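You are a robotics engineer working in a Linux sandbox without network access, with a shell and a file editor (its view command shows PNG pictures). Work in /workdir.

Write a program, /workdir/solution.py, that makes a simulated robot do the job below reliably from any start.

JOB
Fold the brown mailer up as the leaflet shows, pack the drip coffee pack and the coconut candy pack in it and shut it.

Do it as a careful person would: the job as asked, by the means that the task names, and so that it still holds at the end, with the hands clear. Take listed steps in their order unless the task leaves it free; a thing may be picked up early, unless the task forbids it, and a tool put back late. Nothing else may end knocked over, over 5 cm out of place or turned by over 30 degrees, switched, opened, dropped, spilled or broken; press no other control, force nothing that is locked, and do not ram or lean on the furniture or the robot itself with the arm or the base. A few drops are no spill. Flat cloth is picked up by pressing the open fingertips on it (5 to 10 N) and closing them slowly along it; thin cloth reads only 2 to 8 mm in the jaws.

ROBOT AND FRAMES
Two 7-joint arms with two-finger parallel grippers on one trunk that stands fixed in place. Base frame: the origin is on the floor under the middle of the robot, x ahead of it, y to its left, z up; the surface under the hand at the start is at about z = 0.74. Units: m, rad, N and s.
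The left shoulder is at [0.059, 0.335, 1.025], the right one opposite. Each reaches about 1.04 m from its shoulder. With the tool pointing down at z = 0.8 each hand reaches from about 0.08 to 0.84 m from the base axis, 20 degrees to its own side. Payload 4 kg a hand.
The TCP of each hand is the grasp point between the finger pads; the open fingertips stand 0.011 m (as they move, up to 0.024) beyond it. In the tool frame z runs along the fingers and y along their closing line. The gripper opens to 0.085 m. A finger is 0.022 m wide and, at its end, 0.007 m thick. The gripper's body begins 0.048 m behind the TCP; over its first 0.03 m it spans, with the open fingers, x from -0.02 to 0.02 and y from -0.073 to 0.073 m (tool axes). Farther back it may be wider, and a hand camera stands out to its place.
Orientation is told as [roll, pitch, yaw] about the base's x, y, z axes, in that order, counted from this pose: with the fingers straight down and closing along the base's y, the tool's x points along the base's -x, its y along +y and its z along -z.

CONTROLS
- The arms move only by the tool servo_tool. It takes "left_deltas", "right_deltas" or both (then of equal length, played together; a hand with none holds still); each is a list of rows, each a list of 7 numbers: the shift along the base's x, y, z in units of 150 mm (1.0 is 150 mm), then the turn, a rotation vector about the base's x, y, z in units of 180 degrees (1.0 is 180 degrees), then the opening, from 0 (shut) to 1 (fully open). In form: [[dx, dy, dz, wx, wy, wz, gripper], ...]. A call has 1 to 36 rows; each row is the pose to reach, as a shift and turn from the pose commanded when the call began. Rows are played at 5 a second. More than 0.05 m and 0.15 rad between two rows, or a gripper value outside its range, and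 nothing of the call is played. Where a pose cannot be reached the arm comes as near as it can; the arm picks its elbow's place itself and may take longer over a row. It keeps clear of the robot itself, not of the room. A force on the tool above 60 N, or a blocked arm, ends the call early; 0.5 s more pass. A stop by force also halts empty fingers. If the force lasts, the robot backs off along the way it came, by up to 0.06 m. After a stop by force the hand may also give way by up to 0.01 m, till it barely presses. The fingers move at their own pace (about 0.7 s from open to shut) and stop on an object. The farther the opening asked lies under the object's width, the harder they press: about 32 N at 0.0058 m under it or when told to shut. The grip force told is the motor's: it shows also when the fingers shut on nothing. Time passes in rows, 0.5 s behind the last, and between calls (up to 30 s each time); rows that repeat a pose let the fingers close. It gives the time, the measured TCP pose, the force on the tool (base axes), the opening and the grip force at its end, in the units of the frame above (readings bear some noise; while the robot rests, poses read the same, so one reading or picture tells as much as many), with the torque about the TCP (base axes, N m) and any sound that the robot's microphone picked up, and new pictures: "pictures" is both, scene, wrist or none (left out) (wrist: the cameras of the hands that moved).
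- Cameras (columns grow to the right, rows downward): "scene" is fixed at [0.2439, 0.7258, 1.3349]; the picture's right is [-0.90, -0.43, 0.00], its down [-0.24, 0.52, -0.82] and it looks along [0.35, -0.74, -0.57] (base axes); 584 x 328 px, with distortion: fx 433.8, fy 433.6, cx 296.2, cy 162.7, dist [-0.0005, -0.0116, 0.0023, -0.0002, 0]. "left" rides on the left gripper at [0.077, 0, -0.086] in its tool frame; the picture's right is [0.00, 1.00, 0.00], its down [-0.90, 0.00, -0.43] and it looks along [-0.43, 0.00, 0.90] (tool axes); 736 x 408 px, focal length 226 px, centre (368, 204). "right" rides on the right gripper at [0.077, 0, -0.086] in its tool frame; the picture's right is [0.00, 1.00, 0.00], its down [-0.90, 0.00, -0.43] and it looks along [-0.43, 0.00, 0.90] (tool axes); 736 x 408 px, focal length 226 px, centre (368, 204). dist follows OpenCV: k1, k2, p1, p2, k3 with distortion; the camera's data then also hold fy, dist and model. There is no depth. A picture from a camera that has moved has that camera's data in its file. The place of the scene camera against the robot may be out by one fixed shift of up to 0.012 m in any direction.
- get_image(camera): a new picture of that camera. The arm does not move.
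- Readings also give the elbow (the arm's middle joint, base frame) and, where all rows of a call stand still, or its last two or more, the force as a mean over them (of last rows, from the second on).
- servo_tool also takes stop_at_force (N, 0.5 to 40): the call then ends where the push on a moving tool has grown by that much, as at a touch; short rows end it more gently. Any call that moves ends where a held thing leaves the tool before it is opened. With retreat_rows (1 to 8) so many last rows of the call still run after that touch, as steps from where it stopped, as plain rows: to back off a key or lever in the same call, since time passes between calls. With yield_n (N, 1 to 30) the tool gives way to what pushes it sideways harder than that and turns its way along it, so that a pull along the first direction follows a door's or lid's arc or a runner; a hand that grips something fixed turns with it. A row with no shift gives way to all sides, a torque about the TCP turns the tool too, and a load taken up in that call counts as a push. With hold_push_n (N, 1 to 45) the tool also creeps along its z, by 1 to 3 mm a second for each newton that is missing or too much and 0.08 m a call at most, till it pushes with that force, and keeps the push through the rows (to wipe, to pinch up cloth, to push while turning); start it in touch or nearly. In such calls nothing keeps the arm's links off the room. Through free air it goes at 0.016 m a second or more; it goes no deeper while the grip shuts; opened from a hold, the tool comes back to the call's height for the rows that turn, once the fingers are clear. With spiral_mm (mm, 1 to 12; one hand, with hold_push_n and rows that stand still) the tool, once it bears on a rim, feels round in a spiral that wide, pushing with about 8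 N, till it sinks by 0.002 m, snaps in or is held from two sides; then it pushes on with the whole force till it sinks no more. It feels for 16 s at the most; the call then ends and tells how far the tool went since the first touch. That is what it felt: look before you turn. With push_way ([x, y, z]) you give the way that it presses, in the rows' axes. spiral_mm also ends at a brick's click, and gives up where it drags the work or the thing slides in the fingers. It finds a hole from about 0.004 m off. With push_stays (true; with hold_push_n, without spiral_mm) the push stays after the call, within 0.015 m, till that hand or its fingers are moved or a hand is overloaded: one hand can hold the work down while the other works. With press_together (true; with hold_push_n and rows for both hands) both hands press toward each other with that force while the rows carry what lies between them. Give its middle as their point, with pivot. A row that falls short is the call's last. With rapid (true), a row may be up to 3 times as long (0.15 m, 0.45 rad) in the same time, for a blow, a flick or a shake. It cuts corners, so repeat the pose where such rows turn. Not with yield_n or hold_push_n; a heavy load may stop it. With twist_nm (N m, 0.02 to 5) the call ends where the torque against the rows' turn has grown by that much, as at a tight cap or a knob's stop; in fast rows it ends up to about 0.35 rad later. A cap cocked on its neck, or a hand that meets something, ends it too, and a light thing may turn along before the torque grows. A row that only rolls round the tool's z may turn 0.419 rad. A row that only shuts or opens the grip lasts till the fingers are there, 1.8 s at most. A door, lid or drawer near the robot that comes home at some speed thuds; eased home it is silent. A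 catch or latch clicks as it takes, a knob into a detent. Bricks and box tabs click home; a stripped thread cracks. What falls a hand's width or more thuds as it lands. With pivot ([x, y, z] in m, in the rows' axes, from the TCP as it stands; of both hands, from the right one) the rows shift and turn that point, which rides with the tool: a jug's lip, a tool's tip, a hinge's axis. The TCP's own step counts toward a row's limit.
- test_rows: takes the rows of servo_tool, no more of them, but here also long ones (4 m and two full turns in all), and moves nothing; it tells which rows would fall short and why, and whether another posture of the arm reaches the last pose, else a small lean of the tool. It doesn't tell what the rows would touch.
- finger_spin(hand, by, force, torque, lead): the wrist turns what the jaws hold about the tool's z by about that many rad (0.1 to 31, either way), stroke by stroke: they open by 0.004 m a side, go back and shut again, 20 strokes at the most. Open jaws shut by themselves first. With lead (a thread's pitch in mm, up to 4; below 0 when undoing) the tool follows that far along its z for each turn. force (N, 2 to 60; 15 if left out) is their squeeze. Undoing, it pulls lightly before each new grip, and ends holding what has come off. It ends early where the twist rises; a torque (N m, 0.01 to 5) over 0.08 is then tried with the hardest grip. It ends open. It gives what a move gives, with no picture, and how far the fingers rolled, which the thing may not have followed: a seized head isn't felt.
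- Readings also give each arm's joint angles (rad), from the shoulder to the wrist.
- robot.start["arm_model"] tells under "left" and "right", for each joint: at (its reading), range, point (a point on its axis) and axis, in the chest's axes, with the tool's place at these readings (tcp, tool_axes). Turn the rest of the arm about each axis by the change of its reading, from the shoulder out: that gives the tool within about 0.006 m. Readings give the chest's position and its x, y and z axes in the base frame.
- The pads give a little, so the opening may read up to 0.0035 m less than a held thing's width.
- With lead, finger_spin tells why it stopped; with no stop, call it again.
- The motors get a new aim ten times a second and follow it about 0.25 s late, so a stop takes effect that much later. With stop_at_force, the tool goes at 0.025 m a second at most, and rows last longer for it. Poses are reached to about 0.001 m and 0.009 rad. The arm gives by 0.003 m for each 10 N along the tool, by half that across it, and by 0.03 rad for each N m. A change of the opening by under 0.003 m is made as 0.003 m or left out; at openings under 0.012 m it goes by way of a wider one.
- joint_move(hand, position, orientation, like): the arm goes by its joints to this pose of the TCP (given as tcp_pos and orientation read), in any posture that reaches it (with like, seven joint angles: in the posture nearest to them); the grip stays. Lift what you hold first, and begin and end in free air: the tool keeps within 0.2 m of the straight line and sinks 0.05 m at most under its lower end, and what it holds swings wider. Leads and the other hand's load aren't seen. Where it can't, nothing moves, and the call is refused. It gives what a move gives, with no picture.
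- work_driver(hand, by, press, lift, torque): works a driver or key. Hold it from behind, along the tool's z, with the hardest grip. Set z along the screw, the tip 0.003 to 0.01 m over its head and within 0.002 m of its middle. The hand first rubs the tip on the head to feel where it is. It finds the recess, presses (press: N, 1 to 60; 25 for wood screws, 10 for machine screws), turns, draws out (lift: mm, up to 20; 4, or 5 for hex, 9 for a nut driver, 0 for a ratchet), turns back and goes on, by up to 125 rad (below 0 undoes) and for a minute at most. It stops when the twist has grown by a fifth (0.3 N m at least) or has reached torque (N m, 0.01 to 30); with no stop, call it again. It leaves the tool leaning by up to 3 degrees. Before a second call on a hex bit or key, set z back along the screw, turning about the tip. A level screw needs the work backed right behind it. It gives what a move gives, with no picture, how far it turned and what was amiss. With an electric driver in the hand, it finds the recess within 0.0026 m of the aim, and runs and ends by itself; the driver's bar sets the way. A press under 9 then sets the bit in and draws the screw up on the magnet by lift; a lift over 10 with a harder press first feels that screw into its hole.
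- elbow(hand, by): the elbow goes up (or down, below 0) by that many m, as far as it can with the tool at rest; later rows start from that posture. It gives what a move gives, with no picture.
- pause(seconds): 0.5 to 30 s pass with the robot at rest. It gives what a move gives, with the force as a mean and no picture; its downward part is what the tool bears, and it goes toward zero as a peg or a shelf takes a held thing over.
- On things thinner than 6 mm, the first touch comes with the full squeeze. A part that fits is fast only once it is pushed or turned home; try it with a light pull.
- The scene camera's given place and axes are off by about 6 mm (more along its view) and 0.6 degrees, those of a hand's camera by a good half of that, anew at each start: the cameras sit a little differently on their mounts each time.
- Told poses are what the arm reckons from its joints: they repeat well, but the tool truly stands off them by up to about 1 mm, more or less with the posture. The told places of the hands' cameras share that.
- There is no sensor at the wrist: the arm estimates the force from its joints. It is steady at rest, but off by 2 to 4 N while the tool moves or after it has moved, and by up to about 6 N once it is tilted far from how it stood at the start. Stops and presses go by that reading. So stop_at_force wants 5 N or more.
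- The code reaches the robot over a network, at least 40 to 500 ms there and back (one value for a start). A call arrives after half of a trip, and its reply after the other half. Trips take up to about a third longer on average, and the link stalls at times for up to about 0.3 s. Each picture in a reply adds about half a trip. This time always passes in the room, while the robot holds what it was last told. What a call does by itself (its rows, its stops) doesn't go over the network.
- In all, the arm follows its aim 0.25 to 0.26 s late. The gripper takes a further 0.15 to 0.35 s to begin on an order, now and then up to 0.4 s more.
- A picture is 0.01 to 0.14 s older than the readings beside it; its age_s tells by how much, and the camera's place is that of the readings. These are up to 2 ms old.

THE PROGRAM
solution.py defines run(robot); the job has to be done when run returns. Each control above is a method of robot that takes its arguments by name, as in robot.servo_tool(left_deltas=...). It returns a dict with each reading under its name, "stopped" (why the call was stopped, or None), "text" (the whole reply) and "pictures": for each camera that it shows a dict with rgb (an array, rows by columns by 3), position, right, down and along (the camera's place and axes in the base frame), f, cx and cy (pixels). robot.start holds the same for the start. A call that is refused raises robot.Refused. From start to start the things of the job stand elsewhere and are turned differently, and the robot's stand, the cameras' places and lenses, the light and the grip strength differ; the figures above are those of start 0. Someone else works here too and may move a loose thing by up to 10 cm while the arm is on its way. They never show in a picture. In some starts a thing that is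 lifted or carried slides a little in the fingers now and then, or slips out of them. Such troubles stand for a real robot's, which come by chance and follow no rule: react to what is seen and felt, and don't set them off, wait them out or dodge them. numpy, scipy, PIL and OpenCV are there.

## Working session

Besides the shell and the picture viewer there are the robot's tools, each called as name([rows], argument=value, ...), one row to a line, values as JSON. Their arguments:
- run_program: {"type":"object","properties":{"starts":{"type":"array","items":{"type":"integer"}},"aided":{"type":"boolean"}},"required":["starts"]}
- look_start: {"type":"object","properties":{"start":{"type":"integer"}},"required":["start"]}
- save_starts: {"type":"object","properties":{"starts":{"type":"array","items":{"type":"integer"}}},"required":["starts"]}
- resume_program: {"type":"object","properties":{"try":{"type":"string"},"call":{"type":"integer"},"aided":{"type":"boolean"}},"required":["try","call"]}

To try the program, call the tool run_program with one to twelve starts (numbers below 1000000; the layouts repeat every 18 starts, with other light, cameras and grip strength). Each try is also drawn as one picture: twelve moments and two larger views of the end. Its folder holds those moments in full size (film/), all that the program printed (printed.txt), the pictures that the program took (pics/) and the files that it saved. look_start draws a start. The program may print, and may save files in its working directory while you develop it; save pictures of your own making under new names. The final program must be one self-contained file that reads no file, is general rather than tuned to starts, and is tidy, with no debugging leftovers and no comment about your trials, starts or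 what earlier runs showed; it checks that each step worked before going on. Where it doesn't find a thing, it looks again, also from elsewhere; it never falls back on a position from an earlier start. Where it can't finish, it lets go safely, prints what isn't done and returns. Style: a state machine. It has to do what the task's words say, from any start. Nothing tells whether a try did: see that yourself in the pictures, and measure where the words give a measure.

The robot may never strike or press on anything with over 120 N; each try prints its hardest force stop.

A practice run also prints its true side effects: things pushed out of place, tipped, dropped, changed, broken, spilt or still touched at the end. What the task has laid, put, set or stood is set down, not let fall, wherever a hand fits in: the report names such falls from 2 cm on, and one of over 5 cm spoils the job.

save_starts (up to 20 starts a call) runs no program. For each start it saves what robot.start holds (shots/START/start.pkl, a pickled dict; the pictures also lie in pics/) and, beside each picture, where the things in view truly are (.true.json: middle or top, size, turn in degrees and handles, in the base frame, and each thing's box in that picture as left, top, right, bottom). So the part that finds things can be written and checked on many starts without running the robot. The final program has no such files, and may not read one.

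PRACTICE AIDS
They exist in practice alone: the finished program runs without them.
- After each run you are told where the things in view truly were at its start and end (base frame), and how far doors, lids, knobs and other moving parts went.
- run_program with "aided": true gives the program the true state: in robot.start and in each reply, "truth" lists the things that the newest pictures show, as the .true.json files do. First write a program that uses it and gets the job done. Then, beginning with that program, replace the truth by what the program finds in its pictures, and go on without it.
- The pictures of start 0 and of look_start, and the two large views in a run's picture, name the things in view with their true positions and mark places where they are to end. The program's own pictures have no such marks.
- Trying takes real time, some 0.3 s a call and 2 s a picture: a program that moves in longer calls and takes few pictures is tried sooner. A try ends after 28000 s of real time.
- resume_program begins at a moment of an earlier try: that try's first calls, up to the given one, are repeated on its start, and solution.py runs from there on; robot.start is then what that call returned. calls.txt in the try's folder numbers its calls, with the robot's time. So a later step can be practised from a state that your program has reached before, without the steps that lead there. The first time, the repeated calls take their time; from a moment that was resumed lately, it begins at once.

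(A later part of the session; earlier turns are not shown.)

View /workdir/v/s0.png

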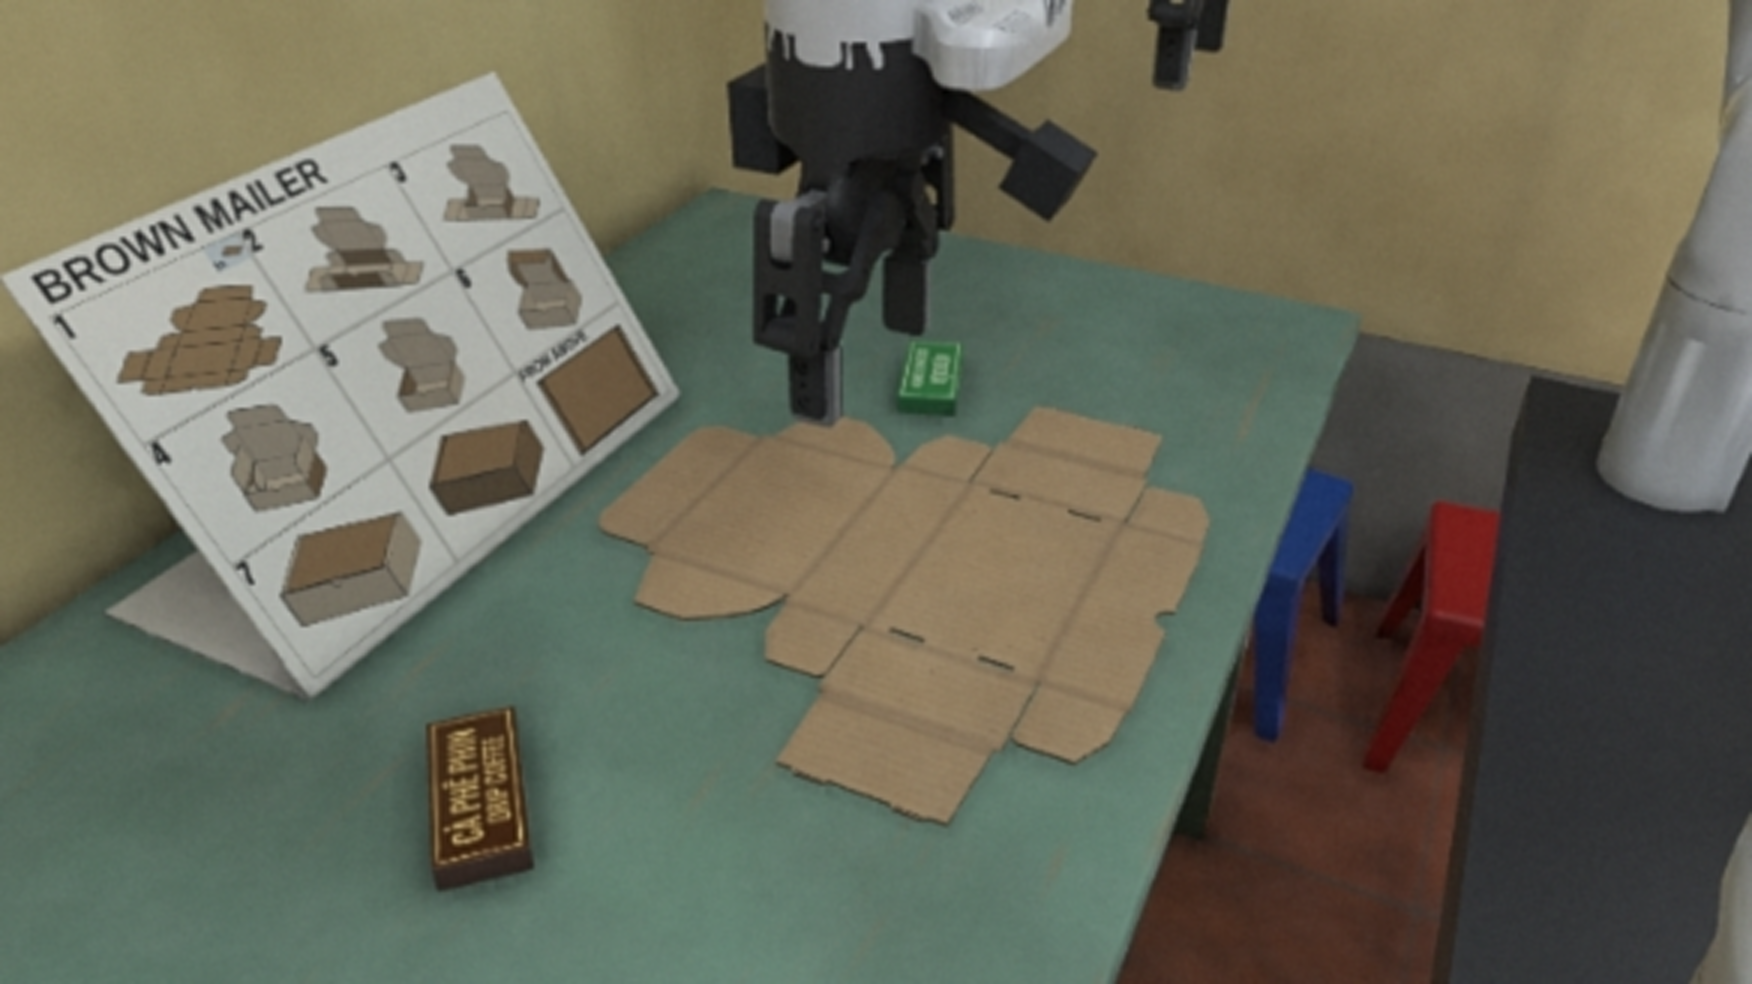

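View /workdir/v/r0.png

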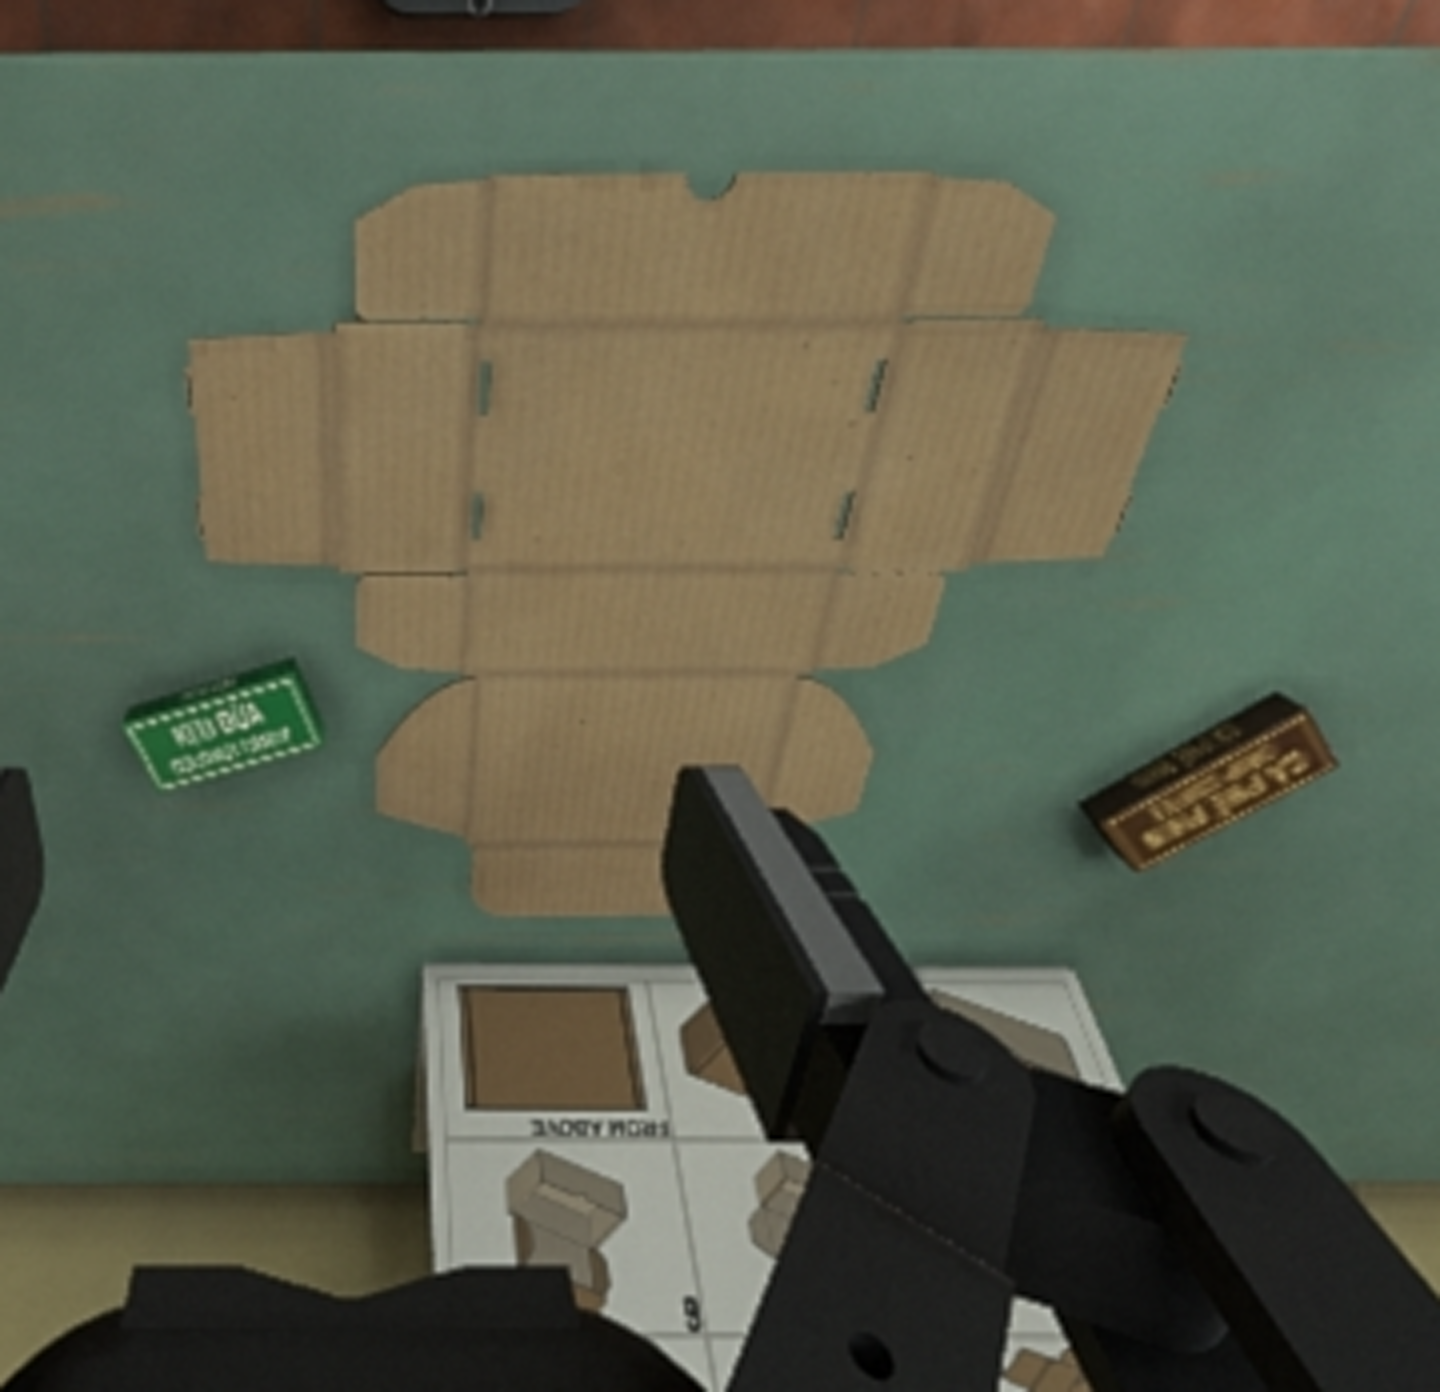

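View /workdir/v/all_scene0.png

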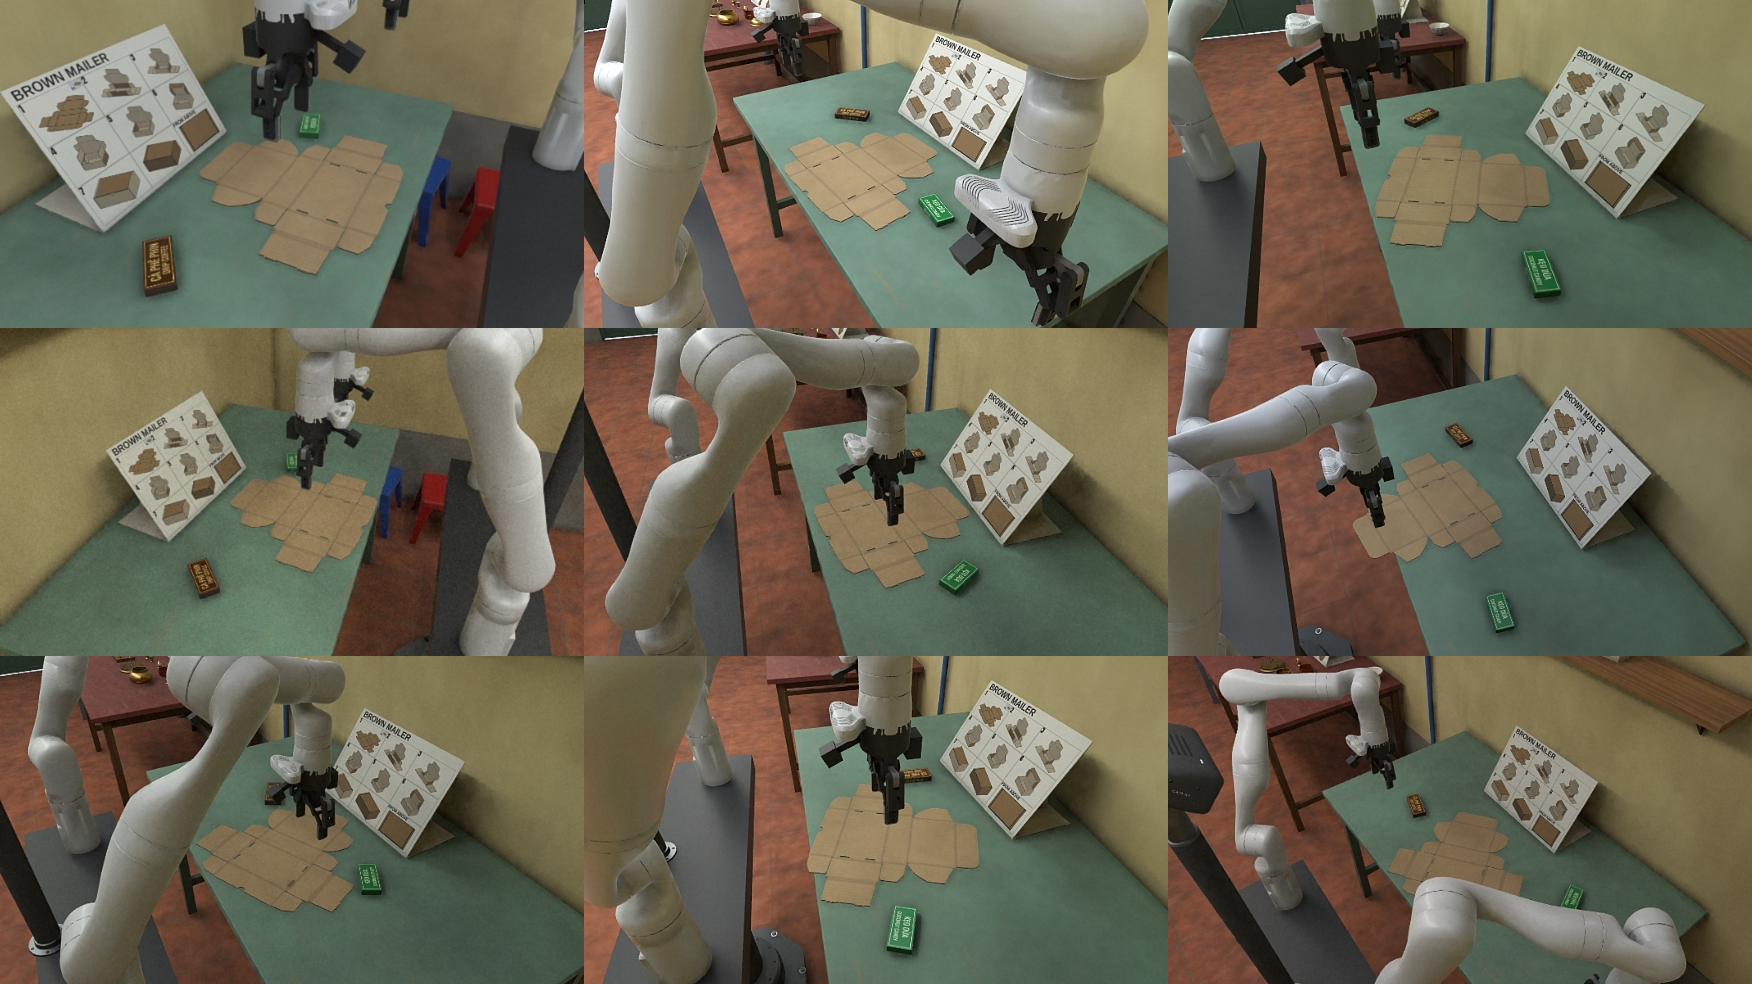

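View /workdir/v/all_scene1.png

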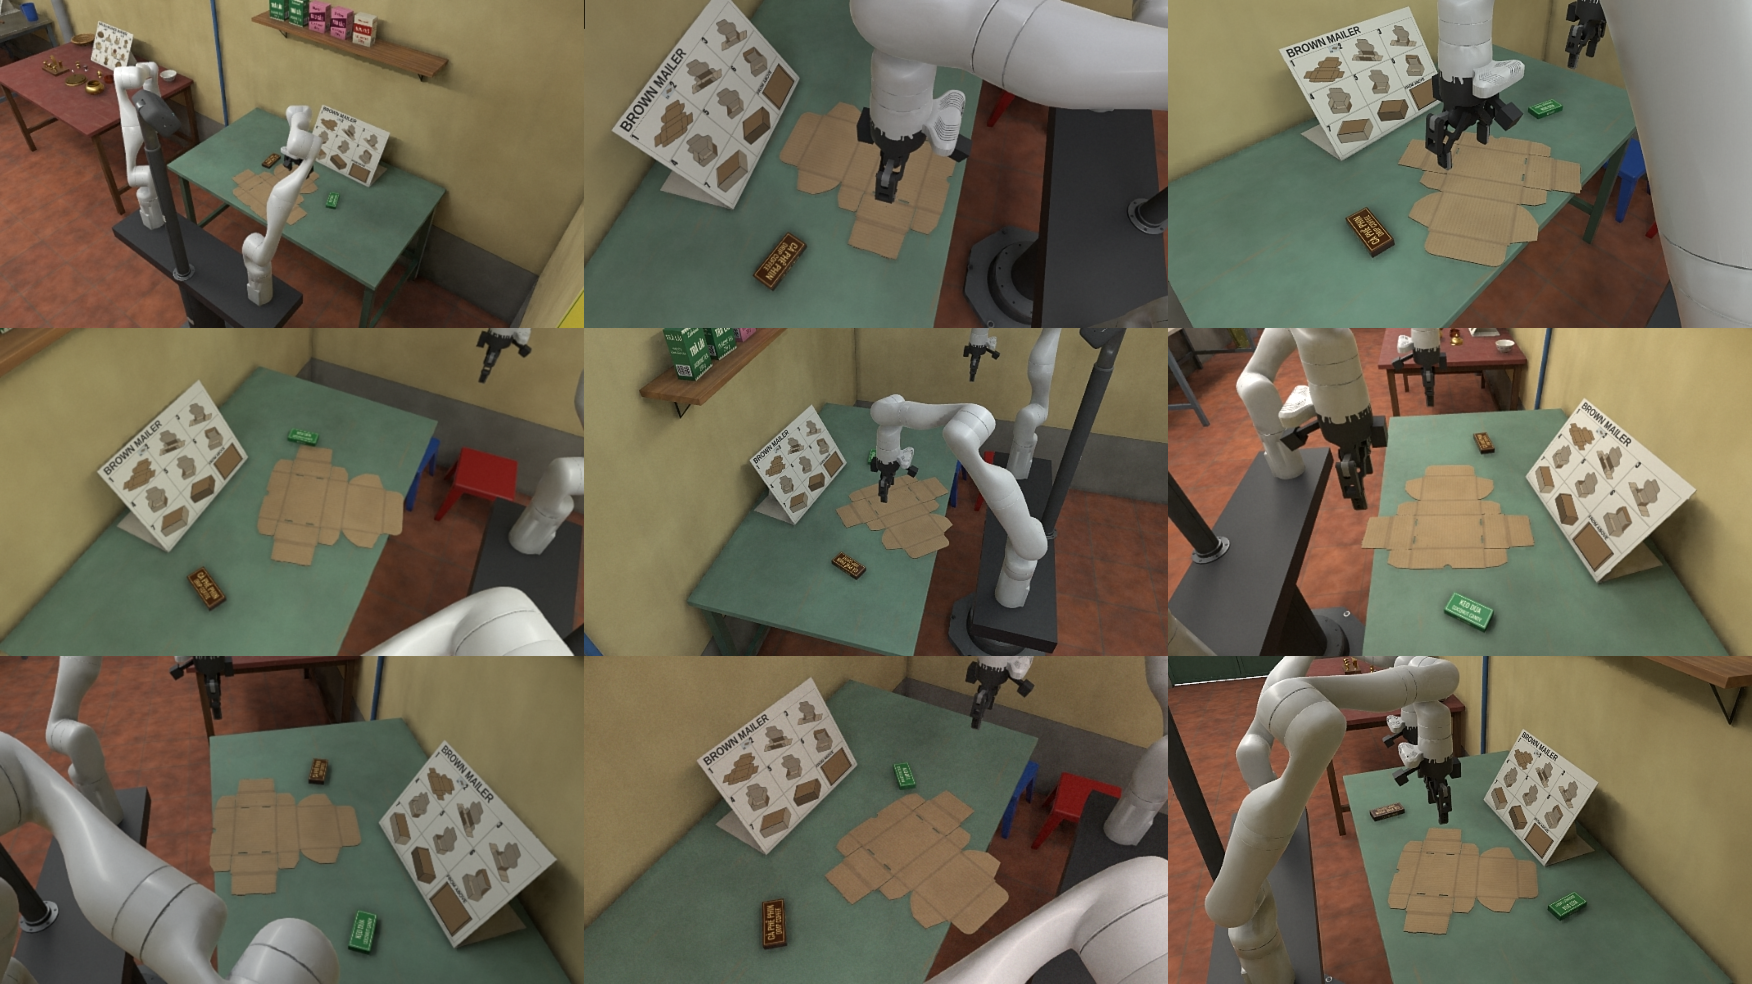

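```bash
cd /workdir; cat > ortho.py <<'E'
import cv2,numpy as np,pickle
def project(p,P):
    d=P-np.asarray(p['position'])
    x=d@np.asarray(p['right']);y=d@np.asarray(p['down']);z=d@np.asarray(p['along'])
    z=np.where(z<1e-3,1e-3,z)
    x=x/z;y=y/z
    if 'dist' in p:
        k1,k2,p1,p2,k3=p['dist'];r=x*x+y*y;r=np.minimum(r,2)
        s=1+k1*r+k2*r*r+k3*r**3
        x,y=x*s+2*p1*x*y+p2*(r+2*x*x),y*s+p1*(r+2*y*y)+2*p2*x*y
    return np.stack([p['f']*x+p['cx'],p.get('fy',p['f'])*y+p['cy']],-1)
def ortho(p,x0=0.2,x1=1.15,y0=-0.65,y1=0.65,res=0.002,z=0.743):
    xs=np.arange(x1,x0,-res);ys=np.arange(y1,y0,-res)
    X,Y=np.meshgrid(xs,ys,indexing='ij')
    uv=project(p,np.stack([X,Y,np.full_like(X,z)],-1)).astype(np.float32)
    return cv2.remap(p['rgb'],uv[...,0]-.5,uv[...,1]-.5,cv2.INTER_CUBIC)
if __name__=='__main__':
    ims=[]
    for i in range(18):
        s=pickle.load(open(f'shots/{i}/start.pkl','rb'))
        ims.append(np.hstack([ortho(s['pictures'][c],res=0.004) for c in ['left','right']]))
    cv2.imwrite('v/orth.png',np.vstack([np.hstack(ims[r*3:r*3+3]) for r in range(6)])[...,::-1])
E
python3 ortho.py
python3 - <<E
import json
A={}
for i in range(18):
    for c in ['scene','left','right']:
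        for t in json.load(open(f'/workdir/shots/{i}/pics/000_{c}.true.json'))['things']: A.setdefault(t['name'],[]).append((i,t))
for n,l in A.items(): print(n,len(l),l[0])
E
```

```text
brown mailer 54 (0, {'name': 'brown mailer', 'centre': [0.491, 0.015, 0.741], 'size': [0.196, 0.123, 0.003], 'yaw': -90.0, 'tilt': 0, 'foot_top_z': [0.74, 0.743], 'box': [287, 160, 375, 228]})
drip coffee pack 54 (0, {'name': 'drip coffee pack', 'centre': [0.686, 0.346, 0.749], 'size': [0.115, 0.052, 0.019], 'yaw': -47.0, 'tilt': 0, 'foot_top_z': [0.74, 0.759], 'box': [142, 235, 178, 297]})
brown mailer inside 54 (0, {'name': 'brown mailer inside', 'top': [0.495, 0.015, 0.743], 'size': [0.152, 0.096], 'yaw': -90.0})
coconut candy pack 54 (0, {'name': 'coconut candy pack', 'centre': [0.645, -0.21, 0.749], 'size': [0.1, 0.05, 0.018], 'yaw': 109.0, 'tilt': 0, 'foot_top_z': [0.74, 0.758], 'box': [299, 114, 321, 139]})
brown mailer left inner wall 39 (0, {'name': 'brown mailer left inner wall', 'centre': [0.49, 0.214, 0.741], 'handles': [[0.49, 0.237, 0.741]], 'moves': 'turns', 'axis': [1.0, 0.0, 0.0], 'pivot': [0.49, 0.183, 0.741], 'now': 0.0, 'shut_open': [90.0, 0.0], 'box': [258, 232, 330, 275]})
brown mailer left wall top 39 (0, {'name': 'brown mailer left wall top', 'centre': [0.49, 0.18, 0.741], 'moves': 'turns', 'axis': [1.0, 0.0, 0.0], 'pivot': [0.49, 0.176, 0.741], 'now': 0.0, 'shut_open': [90.0, 0.0], 'box': [273, 230, 331, 252]})
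brown mailer left outer wall 39 (0, {'name': 'brown mailer left outer wall', 'centre': [0.491, 0.145, 0.741], 'moves': 'turns', 'axis': [1.0, 0.0, 0.0], 'pivot': [0.491, 0.113, 0.741], 'now': 0.0, 'shut_open': [90.0, 0.0], 'box': [272, 210, 345, 250]})
brown mailer left front ear 39 (0, {'name': 'brown mailer left front ear', 'centre': [0.399, 0.137, 0.741], 'handles': [[0.403, 0.159, 0.741]], 'moves': 'turns', 'axis': [1.0, 0.0, 0.0], 'pivot': [0.397, 0.11, 0.741], 'now': -0.0, 'shut_open': [90.0, 0.0], 'box': [337, 227, 376, 255]})
brown mailer left back ear 42 (0, {'name': 'brown mailer left back ear', 'centre': [0.582, 0.137, 0.741], 'handles': [[0.578, 0.159, 0.741]], 'moves': 'turns', 'axis': [1.0, 0.0, 0.0], 'pivot': [0.584, 0.11, 0.741], 'now': 0.0, 'shut_open': [90.0, 0.0], 'box': [255, 200, 287, 226]})
brown mailer right front ear 36 (0, {'name': 'brown mailer right front ear', 'centre': [0.399, -0.108, 0.741], 'handles': [[0.403, -0.13, 0.741]], 'moves': 'turns', 'axis': [-1.0, 0.0, 0.0], 'pivot': [0.397, -0.08, 0.741], 'now': -0.0, 'shut_open': [90.0, 0.0], 'box': [376, 162, 403, 182]})
brown mailer right wall top 36 (0, {'name': 'brown mailer right wall top', 'centre': [0.491, -0.15, 0.741], 'moves': 'turns', 'axis': [-1.0, 0.0, 0.0], 'pivot': [0.491, -0.146, 0.741], 'now': 0.0, 'shut_open': [90.0, 0.0], 'box': [335, 146, 381, 159]})
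brown mailer right outer wall 39 (0, {'name': 'brown mailer right outer wall', 'centre': [0.491, -0.115, 0.741], 'moves': 'turns', 'axis': [-1.0, 0.0, 0.0], 'pivot': [0.491, -0.083, 0.741], 'now': 0.0, 'shut_open': [90.0, 0.0], 'box': [324, 147, 383, 173]})
brown mailer right inner wall 33 (0, {'name': 'brown mailer right inner wall', 'centre': [0.491, -0.184, 0.741], 'handles': [[0.491, -0.208, 0.741]], 'moves': 'turns', 'axis': [-1.0, 0.0, 0.0], 'pivot': [0.491, -0.153, 0.741], 'now': 0.0, 'shut_open': [90.0, 0.0], 'box': [336, 136, 387, 159]})
brown mailer right back ear 42 (0, {'name': 'brown mailer right back ear', 'centre': [0.583, -0.107, 0.741], 'handles': [[0.579, -0.129, 0.741]], 'moves': 'turns', 'axis': [-1.0, 0.0, 0.0], 'pivot': [0.585, -0.08, 0.741], 'now': 0.0, 'shut_open': [90.0, 0.0], 'box': [300, 145, 331, 161]})
brown mailer front wall 51 (0, {'name': 'brown mailer front wall', 'centre': [0.398, 0.015, 0.741], 'moves': 'turns', 'axis': [0.0, 1.0, 0.0], 'pivot': [0.429, 0.015, 0.741], 'now': 0.0, 'shut_open': [90.0, 0.0], 'box': [345, 174, 401, 237]})
brown mailer left lid wing 33 (0, {'name': 'brown mailer left lid wing', 'centre': [0.676, 0.126, 0.741], 'handles': [[0.689, 0.148, 0.741]], 'moves': 'turns', 'axis': [1.0, 0.0, 0.0], 'pivot': [0.673, 0.102, 0.741], 'now': 0.0, 'shut_open': [90.0, 0.0], 'box': [211, 184, 262, 207]})
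brown mailer back wall 48 (1, {'name': 'brown mailer back wall', 'centre': [0.609, 0.05, 0.741], 'moves': 'turns', 'axis': [0.12, -0.99, 0.0], 'pivot': [0.577, 0.046, 0.741], 'now': -0.0, 'shut_open': [90.0, 0.0], 'box': [259, 147, 314, 185]})
brown mailer lid 33 (1, {'name': 'brown mailer lid', 'centre': [0.699, 0.061, 0.741], 'moves': 'turns', 'axis': [0.12, -0.99, 0.0], 'pivot': [0.64, 0.053, 0.741], 'now': -0.0, 'shut_open': [90.0, 0.0], 'box': [278, 137, 344, 175]})
brown mailer right lid wing 24 (3, {'name': 'brown mailer right lid wing', 'centre': [0.677, -0.128, 0.741], 'handles': [[0.687, -0.152, 0.741]], 'moves': 'turns', 'axis': [-0.99, 0.12, 0.0], 'pivot': [0.677, -0.105, 0.741], 'now': 0.0, 'shut_open': [90.0, 0.0], 'box': [272, 147, 301, 162]})
brown mailer tuck flap 15 (5, {'name': 'brown mailer tuck flap', 'centre': [0.416, 0.043, 0.741], 'handles': [[0.396, 0.039, 0.741]], 'moves': 'turns', 'axis': [-0.18, 0.98, 0.0], 'pivot': [0.444, 0.048, 0.741], 'now': -0.0, 'shut_open': [90.0, 0.0], 'box': [185, 186, 222, 231]})
```

View /workdir/v/orth.png

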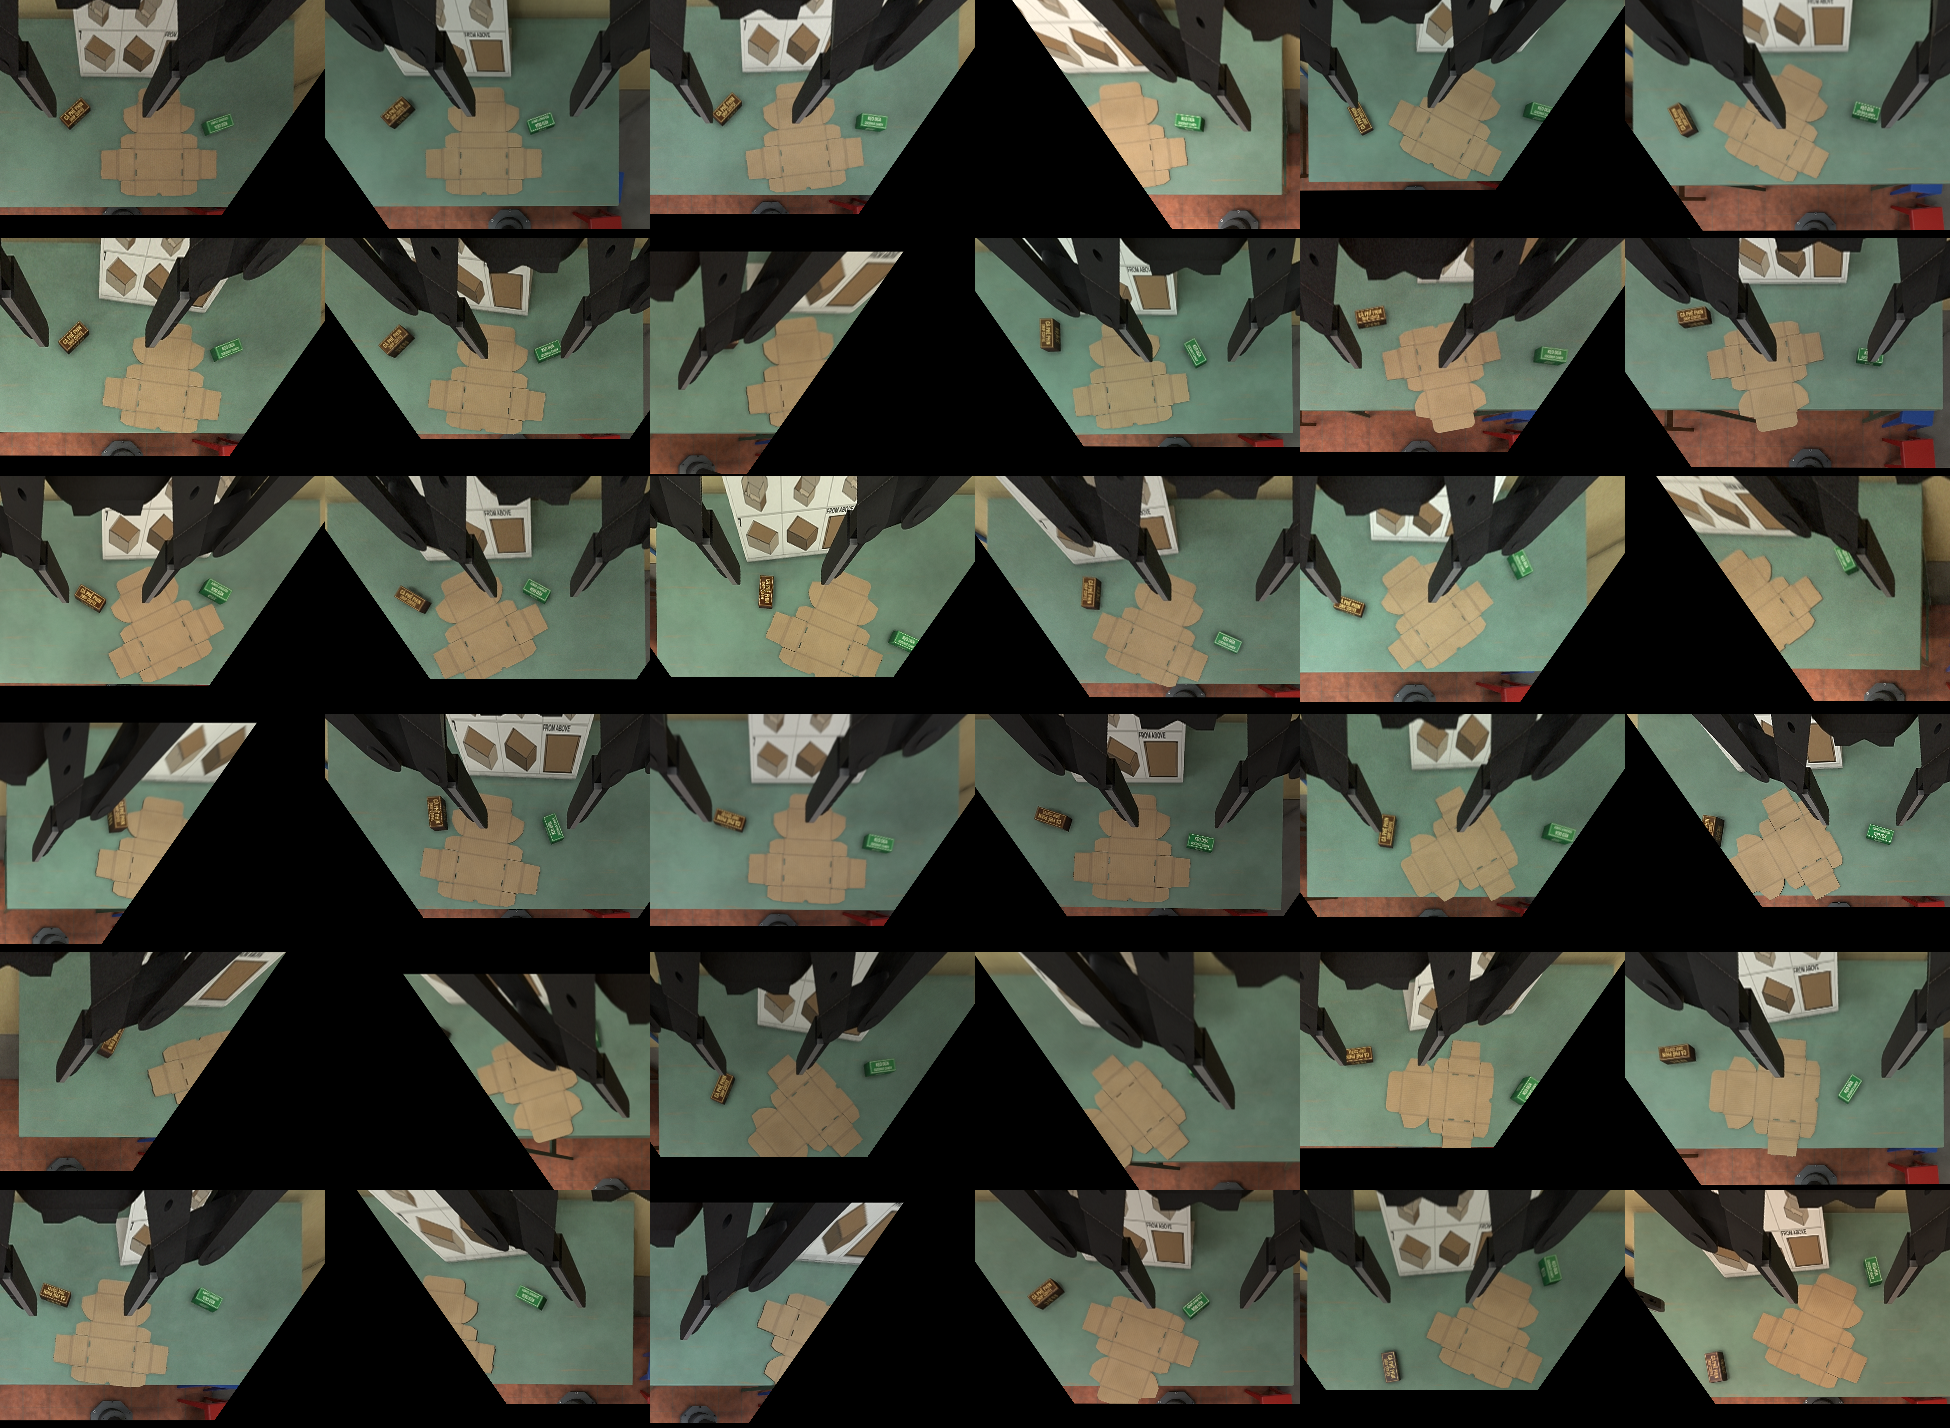

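```bash
cd /workdir; cat > lib0.py <<'E'
import numpy as np, cv2
from scipy.spatial.transform import Rotation as Rot
R0 = np.diag([-1.0, 1.0, -1.0])
def rpy2R(o): return Rot.from_euler('xyz', o).as_matrix() @ R0
def R2rpy(R): return Rot.from_matrix(R @ R0).as_euler('xyz')
def rotv(v): return Rot.from_rotvec(v).as_matrix()
def Rz(a): return rotv([0, 0, a])
def Ry(a): return rotv([0, a, 0])
def Rx(a): return rotv([a, 0, 0])
D = np.pi / 180
class Bot:
    def __init__(s, robot):
        s.r = robot; s.last = robot.start; s.cmd = {}; s.grip = {}
        for h in ('left', 'right'):
            s.sync(h); s.grip[h] = min(1, s.last[h + '_opening'] / 0.085)
    def meas(s, h): return np.array(s.last[h + '_tcp_pos']), rpy2R(s.last[h + '_orientation'])
    def sync(s, h): s.cmd[h] = s.meas(h)
    def path(s, h, wps, step=0.04, astep=0.13):
        p, R = s.cmd[h]; g = s.grip[h]; out = []
        for w in wps:
            p1 = p if w[0] is None else np.array(w[0], float); R1 = R if w[1] is None else w[1]
            g1 = g if len(w) < 3 or w[2] is None else w[2]
            rv = Rot.from_matrix(R1 @ R.T).as_rotvec()
            n = max(1, int(np.ceil(max(np.linalg.norm(p1 - p) / step, np.linalg.norm(rv) / astep))))
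            for i in range(1, n + 1): out.append((p + (p1 - p) * i / n, rotv(rv * i / n) @ R, g1))
            p, R, g = p1, R1, g1
        return out
    def play(s, rows, **kw):
        n = max(len(v) for v in rows.values())
        rows = {h: v + [v[-1]] * (n - len(v)) for h, v in rows.items()}
        pics = kw.pop('pictures', None)
        for k in range(0, n, 36):
            a = {}
            for h, v in rows.items():
                p, R = s.cmd[h]
                a[h + '_deltas'] = [[*((q - p) / 0.15), *(Rot.from_matrix(Q @ R.T).as_rotvec() / np.pi), float(g)] for q, Q, g in v[k:k + 36]]
                a[h + '_deltas'] = [[float(x) for x in r] for r in a[h + '_deltas']]
            if pics and k + 36 >= n: a['pictures'] = pics
            s.last = s.r.servo_tool(**a, **kw)
            for h, v in rows.items():
                q = v[k:k + 36][-1]; s.cmd[h] = q[:2]; s.grip[h] = q[2]
            if s.last['stopped']:
                print('STOP', s.last['stopped'])
                for h in rows: s.sync(h)
                break
        return s.last
    def go(s, left=None, right=None, step=0.04, astep=0.13, **kw):
        rows = {h: s.path(h, w, step, astep) for h, w in (('left', left), ('right', right)) if w}
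        return s.play(rows, **kw)
E
cat > e1.py <<'E'
def run(robot):
    b = Bot(robot)
    r = b.go(right=[([0.45,-0.35,1.1],R0,1)], left=[([0.70,0.08,1.02],Ry(-35*D)@R0,1)], pictures='both')
    print(r['text'])
    for p in ([0.76,0.14,0.99],[0.76,0.05,0.99],[0.76,-0.04,0.99],[0.73,-0.04,0.90],[0.73,0.05,0.90],[0.73,0.14,0.90]):
        r = b.go(left=[(p,Ry(-50*D)@R0,1)], pictures='wrist'); print(r['left_tcp_pos'], r['left_orientation'])
    r = b.go(left=[([0.55,0.015,0.95],Ry(25*D)@R0,1)], pictures='wrist')
    print(r['text'])
    print(r.get('truth'))
E
cat lib0.py e1.py > solution.py
```

```text
(no output)
```

run_program(starts=[0], aided=true)

```text
start 0: the program ran to its end; ended at 20 s after 8 calls; force stops 0; side effects: none; picture: runs/002_start0/film.png
truly, at the start (base frame, m): brown mailer middle [0.491, 0.015, 0.741], turned -90.0 degrees; drip coffee pack middle [0.686, 0.346, 0.749], turned -47.0 degrees; brown mailer inside top [0.495, 0.015, 0.743], turned -90.0 degrees; coconut candy pack middle [0.645, -0.21, 0.749], turned 109.0 degrees; brown mailer left inner wall middle [0.49, 0.214, 0.741], turned to 0.0 degrees (shut 90.0, open 0.0); brown mailer left wall top middle [0.49, 0.18, 0.741], turned to 0.0 degrees (shut 90.0, open 0.0); brown mailer left outer wall middle [0.491, 0.145, 0.741], turned to 0.0 degrees (shut 90.0, open 0.0); brown mailer left front ear middle [0.399, 0.137, 0.741], turned to -0.0 degrees (shut 90.0, open 0.0); brown mailer left back ear middle [0.582, 0.137, 0.741], turned to 0.0 degrees (shut 90.0, open 0.0); brown mailer right front ear middle [0.399, -0.108, 0.741], turned to -0.0 degrees (shut 90.0, open 0.0); brown mailer right wall top middle [0.491, -0.15, 0.741], turned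 to 0.0 degrees (shut 90.0, open 0.0); brown mailer right outer wall middle [0.491, -0.115, 0.741], turned to 0.0 degrees (shut 90.0, open 0.0); brown mailer right inner wall middle [0.491, -0.184, 0.741], turned to 0.0 degrees (shut 90.0, open 0.0); brown mailer right back ear middle [0.583, -0.107, 0.741], turned to 0.0 degrees (shut 90.0, open 0.0); brown mailer front wall middle [0.398, 0.015, 0.741], turned to 0.0 degrees (shut 90.0, open 0.0); brown mailer left lid wing middle [0.676, 0.126, 0.741], turned to 0.0 degrees (shut 90.0, open 0.0)
truly, at the end (base frame, m): brown mailer middle [0.491, 0.015, 0.741], turned -90.0 degrees; drip coffee pack middle [0.686, 0.346, 0.749], turned -47.0 degrees; brown mailer inside top [0.495, 0.015, 0.743], turned -90.0 degrees; coconut candy pack middle [0.645, -0.21, 0.749], turned 109.0 degrees; brown mailer back wall middle [0.584, 0.015, 0.741], turned to -0.0 degrees (shut 90.0, open 0.0); brown mailer lid middle [0.675, 0.015, 0.741], turned to -0.0 degrees (shut 90.0, open 0.0); brown mailer right back ear middle [0.583, -0.107, 0.741], turned to 0.0 degrees (shut 90.0, open 0.0); brown mailer left back ear middle [0.582, 0.137, 0.741], turned to 0.0 degrees (shut 90.0, open 0.0); brown mailer right outer wall middle [0.491, -0.115, 0.741], turned to 0.0 degrees (shut 90.0, open 0.0); brown mailer left outer wall middle [0.491, 0.145, 0.741], turned to 0.0 degrees (shut 90.0, open 0.0); brown mailer front wall middle [0.398, 0.015, 0.741], turned to 0.0 degrees (shut 90.0, open 0.0); brown mailer right lid wing middle [0.676, -0.095, 0.741], turned to 0.0 degrees (shut 90.0, open 0.0); brown mailer left lid wing middle [0.676, 0.126, 0.741], turned to 0.0 degrees (shut 90.0, open 0.0); brown mailer right wall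 top middle [0.491, -0.15, 0.741], turned to 0.0 degrees (shut 90.0, open 0.0); brown mailer left wall top middle [0.49, 0.18, 0.741], turned to 0.0 degrees (shut 90.0, open 0.0); brown mailer right front ear middle [0.399, -0.108, 0.741], turned to -0.0 degrees (shut 90.0, open 0.0)
truly, parts that move: brown mailer left inner wall turns from 90 (shut) to 0 (open) degrees: 0 at the start, 0 to 0 on the way, 0 at the end; brown mailer left wall top turns from 90 (shut) to 0 (open) degrees: 0 at the start, 0 to 0 on the way, 0 at the end; brown mailer left outer wall turns from 90 (shut) to 0 (open) degrees: 0 at the start, 0 to 0 on the way, 0 at the end; brown mailer left front ear turns from 90 (shut) to 0 (open) degrees: -0 at the start, -0 to -0 on the way, -0 at the end; brown mailer left back ear turns from 90 (shut) to 0 (open) degrees: 0 at the start, 0 to 0 on the way, 0 at the end; brown mailer right front ear turns from 90 (shut) to 0 (open) degrees: -0 at the start, -0 to -0 on the way, -0 at the end; brown mailer right wall top turns from 90 (shut) to 0 (open) degrees: 0 at the start, 0 to 0 on the way, 0 at the end; brown mailer right outer wall turns from 90 (shut) to 0 (open) degrees: 0 at the start, 0 to 0 on the way, 0 at the end
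 'size': [0.1, 0.05, 0.018], 'yaw': 109.0, 'tilt': 0, 'foot_top_z': [0.74, 0.758]}, {'name': 'brown mailer back wall', 'centre': [0.584, 0.015, 0.741], 'moves': 'turns', 'axis': [0.0, -1.0, 0.0], 'pivot': [0.552, 0.015, 0.741], 'now': -0.0, 'shut_open': [90.0, 0.0]}, {'name': 'brown mailer lid', 'centre': [0.675, 0.015, 0.741], 'moves': 'turns', 'axis': [0.0, -1.0, 0.0], 'pivot': [0.615, 0.015, 0.741], 'now': -0.0, 'shut_open': [90.0, 0.0]}, {'name': 'brown mailer left back ear', 'centre': [0.582, 0.137, 0.741], 'handles': [[0.578, 0.159, 0.741]], 'moves': 'turns', 'axis': [1.0, 0.0, 0.0], 'pivot': [0.584, 0.11, 0.741], 'now': 0.0, 'shut_open': [90.0, 0.0]}, {'name': 'brown mailer right back ear', 'centre': [0.583, -0.107, 0.741], 'handles': [[0.579, -0.129, 0.741]], 'moves': 'turns', 'axis': [-1.0, 0.0, 0.0], 'pivot': [0.585, -0.08, 0.741], 'now': 0.0, 'shut_open': [90.0, 0.0]}, {'name': 'brown mailer left outer wall', 'centre': [0.491, 0.145, 0.741], 'moves': 'turns', 'axis': [1.0, 0.0, 0.0], 'pivot': [0.491, 0.113, 0.741], 'now': 0.0, 'shut_open': [90.0, 0.0]}, {'name': 'brown mailer right outer wall', 'centre': [0.491, -0.115, 0.741], 'moves': 'turns', 'axis': [-1.0, 0.0, 0.0], 'pivot': [0.491, -0.083, 0.741], 'now': 0.0, 'shut_open': [90.0, 0.0]}, {'name': 'brown mailer front wall', 'centre': [0.398, 0.015, 0.741], 'moves': 'turns', 'axis': [0.0, 1.0, 0.0], 'pivot': [0.429, 0.015, 0.741], 'now': 0.0, 'shut_open': [90.0, 0.0]}, {'name': 'brown mailer left lid wing', 'centre': [0.676, 0.126, 0.741], 'handles': [[0.689, 0.148, 0.741]], 'moves': 'turns', 'axis': [1.0, 0.0, 0.0], 'pivot': [0.673, 0.102, 0.741], 'now': 0.0, 'shut_open': [90.0, 0.0]}, {'name': 'brown mailer right lid wing', 'centre': [0.676, -0.095, 0.741], 'handles': [[0.689, -0.118, 0.741]], 'moves': 'turns',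 'axis': [-1.0, 0.0, 0.0], 'pivot': [0.674, -0.072, 0.741], 'now': 0.0, 'shut_open': [90.0, 0.0]}, {'name': 'brown mailer left wall top', 'centre': [0.49, 0.18, 0.741], 'moves': 'turns', 'axis': [1.0, 0.0, 0.0], 'pivot': [0.49, 0.176, 0.741], 'now': 0.0, 'shut_open': [90.0, 0.0]}, {'name': 'brown mailer right wall top', 'centre': [0.491, -0.15, 0.741], 'moves': 'turns', 'axis': [-1.0, 0.0, 0.0], 'pivot': [0.491, -0.146, 0.741], 'now': 0.0, 'shut_open': [90.0, 0.0]}, {'name': 'brown mailer left front ear', 'centre': [0.399, 0.137, 0.741], 'handles': [[0.403, 0.159, 0.741]], 'moves': 'turns', 'axis': [1.0, 0.0, 0.0], 'pivot': [0.397, 0.11, 0.741], 'now': -0.0, 'shut_open': [90.0, 0.0]}]
```

```bash
cd /workdir; ls runs/002_start0 runs/002_start0/pics; cat runs/002_start0/calls.txt | cut -c1-200; head -c 1800 runs/002_start0/printed.txt; cat > mont.py <<'E'
import sys,cv2,numpy as np
def mont(files,cols,scale=1,out='v/m.png',crop=None):
    ims=[cv2.imread(f) for f in files]
    if crop: ims=[i[crop[1]:crop[3],crop[0]:crop[2]] for i in ims]
    h,w=ims[0].shape[:2]; w=int(w*scale);h=int(h*scale)
    ims=[cv2.resize(i,(w,h),interpolation=cv2.INTER_CUBIC if scale>1 else cv2.INTER_AREA) for i in ims]
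    for i,f in zip(ims,files): cv2.putText(i,f.split('/')[-1][:-4],(3,12),0,0.45,(0,255,255),1)
    while len(ims)%cols: ims.append(np.zeros_like(ims[0]))
    cv2.imwrite(out,np.vstack([np.hstack(ims[r:r+cols]) for r in range(0,len(ims),cols)]))
if __name__=='__main__':
    mont(sys.argv[3:],int(sys.argv[1]),float(sys.argv[2]))
E
python3 mont.py 2 1 runs/002_start0/pics/00[1-8]_left.png
```

```text
runs/002_start0:
calls.txt
film
film.png
pics
printed.txt
solution.py

runs/002_start0/pics:
000_left.json
000_left.png
000_right.json
000_right.png
000_scene.json
000_scene.png
001_left.json
001_left.png
001_right.json
001_right.png
001_scene.json
001_scene.png
002_left.json
002_left.png
003_left.json
003_left.png
004_left.json
004_left.png
006_left.json
006_left.png
007_left.json
007_left.png
008_left.json
008_left.png
010_left.json
010_left.png
1 2.8 s servo_tool
2 4.6 s servo_tool
3 6.8 s servo_tool
4 9.1 s servo_tool
5 10.5 s servo_tool
6 12.2 s servo_tool
7 14.5 s servo_tool
8 19.5 s servo_tool
time: 2.8
left_tcp_pos: [0.6994, 0.0797, 1.0202]
left_orientation: [0.002, -0.609, -0.002]
left_wrist_force: [1.8, 3.7, 1.9]
left_torque: [-0.44, 0.49, -0.52]
left_opening: 0.0852
left_grasp_force: 0.1
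left_joint angles: [0.323, 0.599, -0.302, 1.321, 0.67, 0.796, 2.244]
left_elbow: [0.285, 0.2611, 1.3728]
right_tcp_pos: [0.4505, -0.3495, 1.0994]
right_orientation: [0.0, 0.0, 0.0]
right_wrist_force: [-1.7, 1.0, -0.7]
right_torque: [-0.23, -0.05, -0.08]
right_opening: 0.0852
right_grasp_force: 0.2
right_joint angles: [-0.511, 0.234, -0.595, 1.463, 0.131, 1.485, 3.06]
right_elbow: [0.1389, -0.3819, 1.4351]
left joints allow a turn about the tool's z of: [0.873, -6.283]
right joints allow a turn about the tool's z of: [6.283, 0.0]
chest position: [0.0, 0.0, 1.0249]
chest axes: [[1.0, 0.0, 0.0], [0.0, 1.0, 0.0], [0.0, 0.0, 1.0]]
[0.7599, 0.1393, 0.9897] [-0.007, -0.871, 0.003]
[0.7602, 0.0514, 0.9896] [-0.003, -0.873, 0.003]
[0.7603, -0.0391, 0.99] [-0.003, -0.873, 0.003]
[0.7298, -0.0399, 0.9001] [-0.005, -0.875, 0.004]
[0.7297, 0.0506, 0.9002] [-0.006, -0.871, 0.003]
[0.7299, 0.1398, 0.8999] [-0.006, -0.871, 0.003]
time: 19.5
left_tcp_pos: [0.5496, 0.0147, 0.9521]
left_orientation: [-0.004, 0.429, 0.0]
left_wrist_force: [0.1, 0.7, 0.6]
left_torque: [-0.09, 0.03, 0.06]
left_opening: 0.0852
left_grasp_force: 0.4
left_joint angles: [0.428, 1.143, -0.271, 0.34, 0.01, 2.035, 2.557]
left_elbow: [0.4101, 0.177, 1.201]
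right_tcp_pos: [0.4503, -0.3494, 1.0996]
right_orientation: [0.0, 0.0, 0.0]
right_wrist_force: [-2.0, 0.0, 1.0]
right_torque: [-0.05, -0.14, -0.13]
right_opening: 0.0852
right_grasp_force: 0.0
right_joint angles: [-0.511, 0.234, -0.595, 1.463, 0.129, 1.485, 3.06]
right_elbow: [0.1378, -0.3819, 1.4349]
left joints allow a turn about the tool's z of: [0.524, -5.585]
c
```

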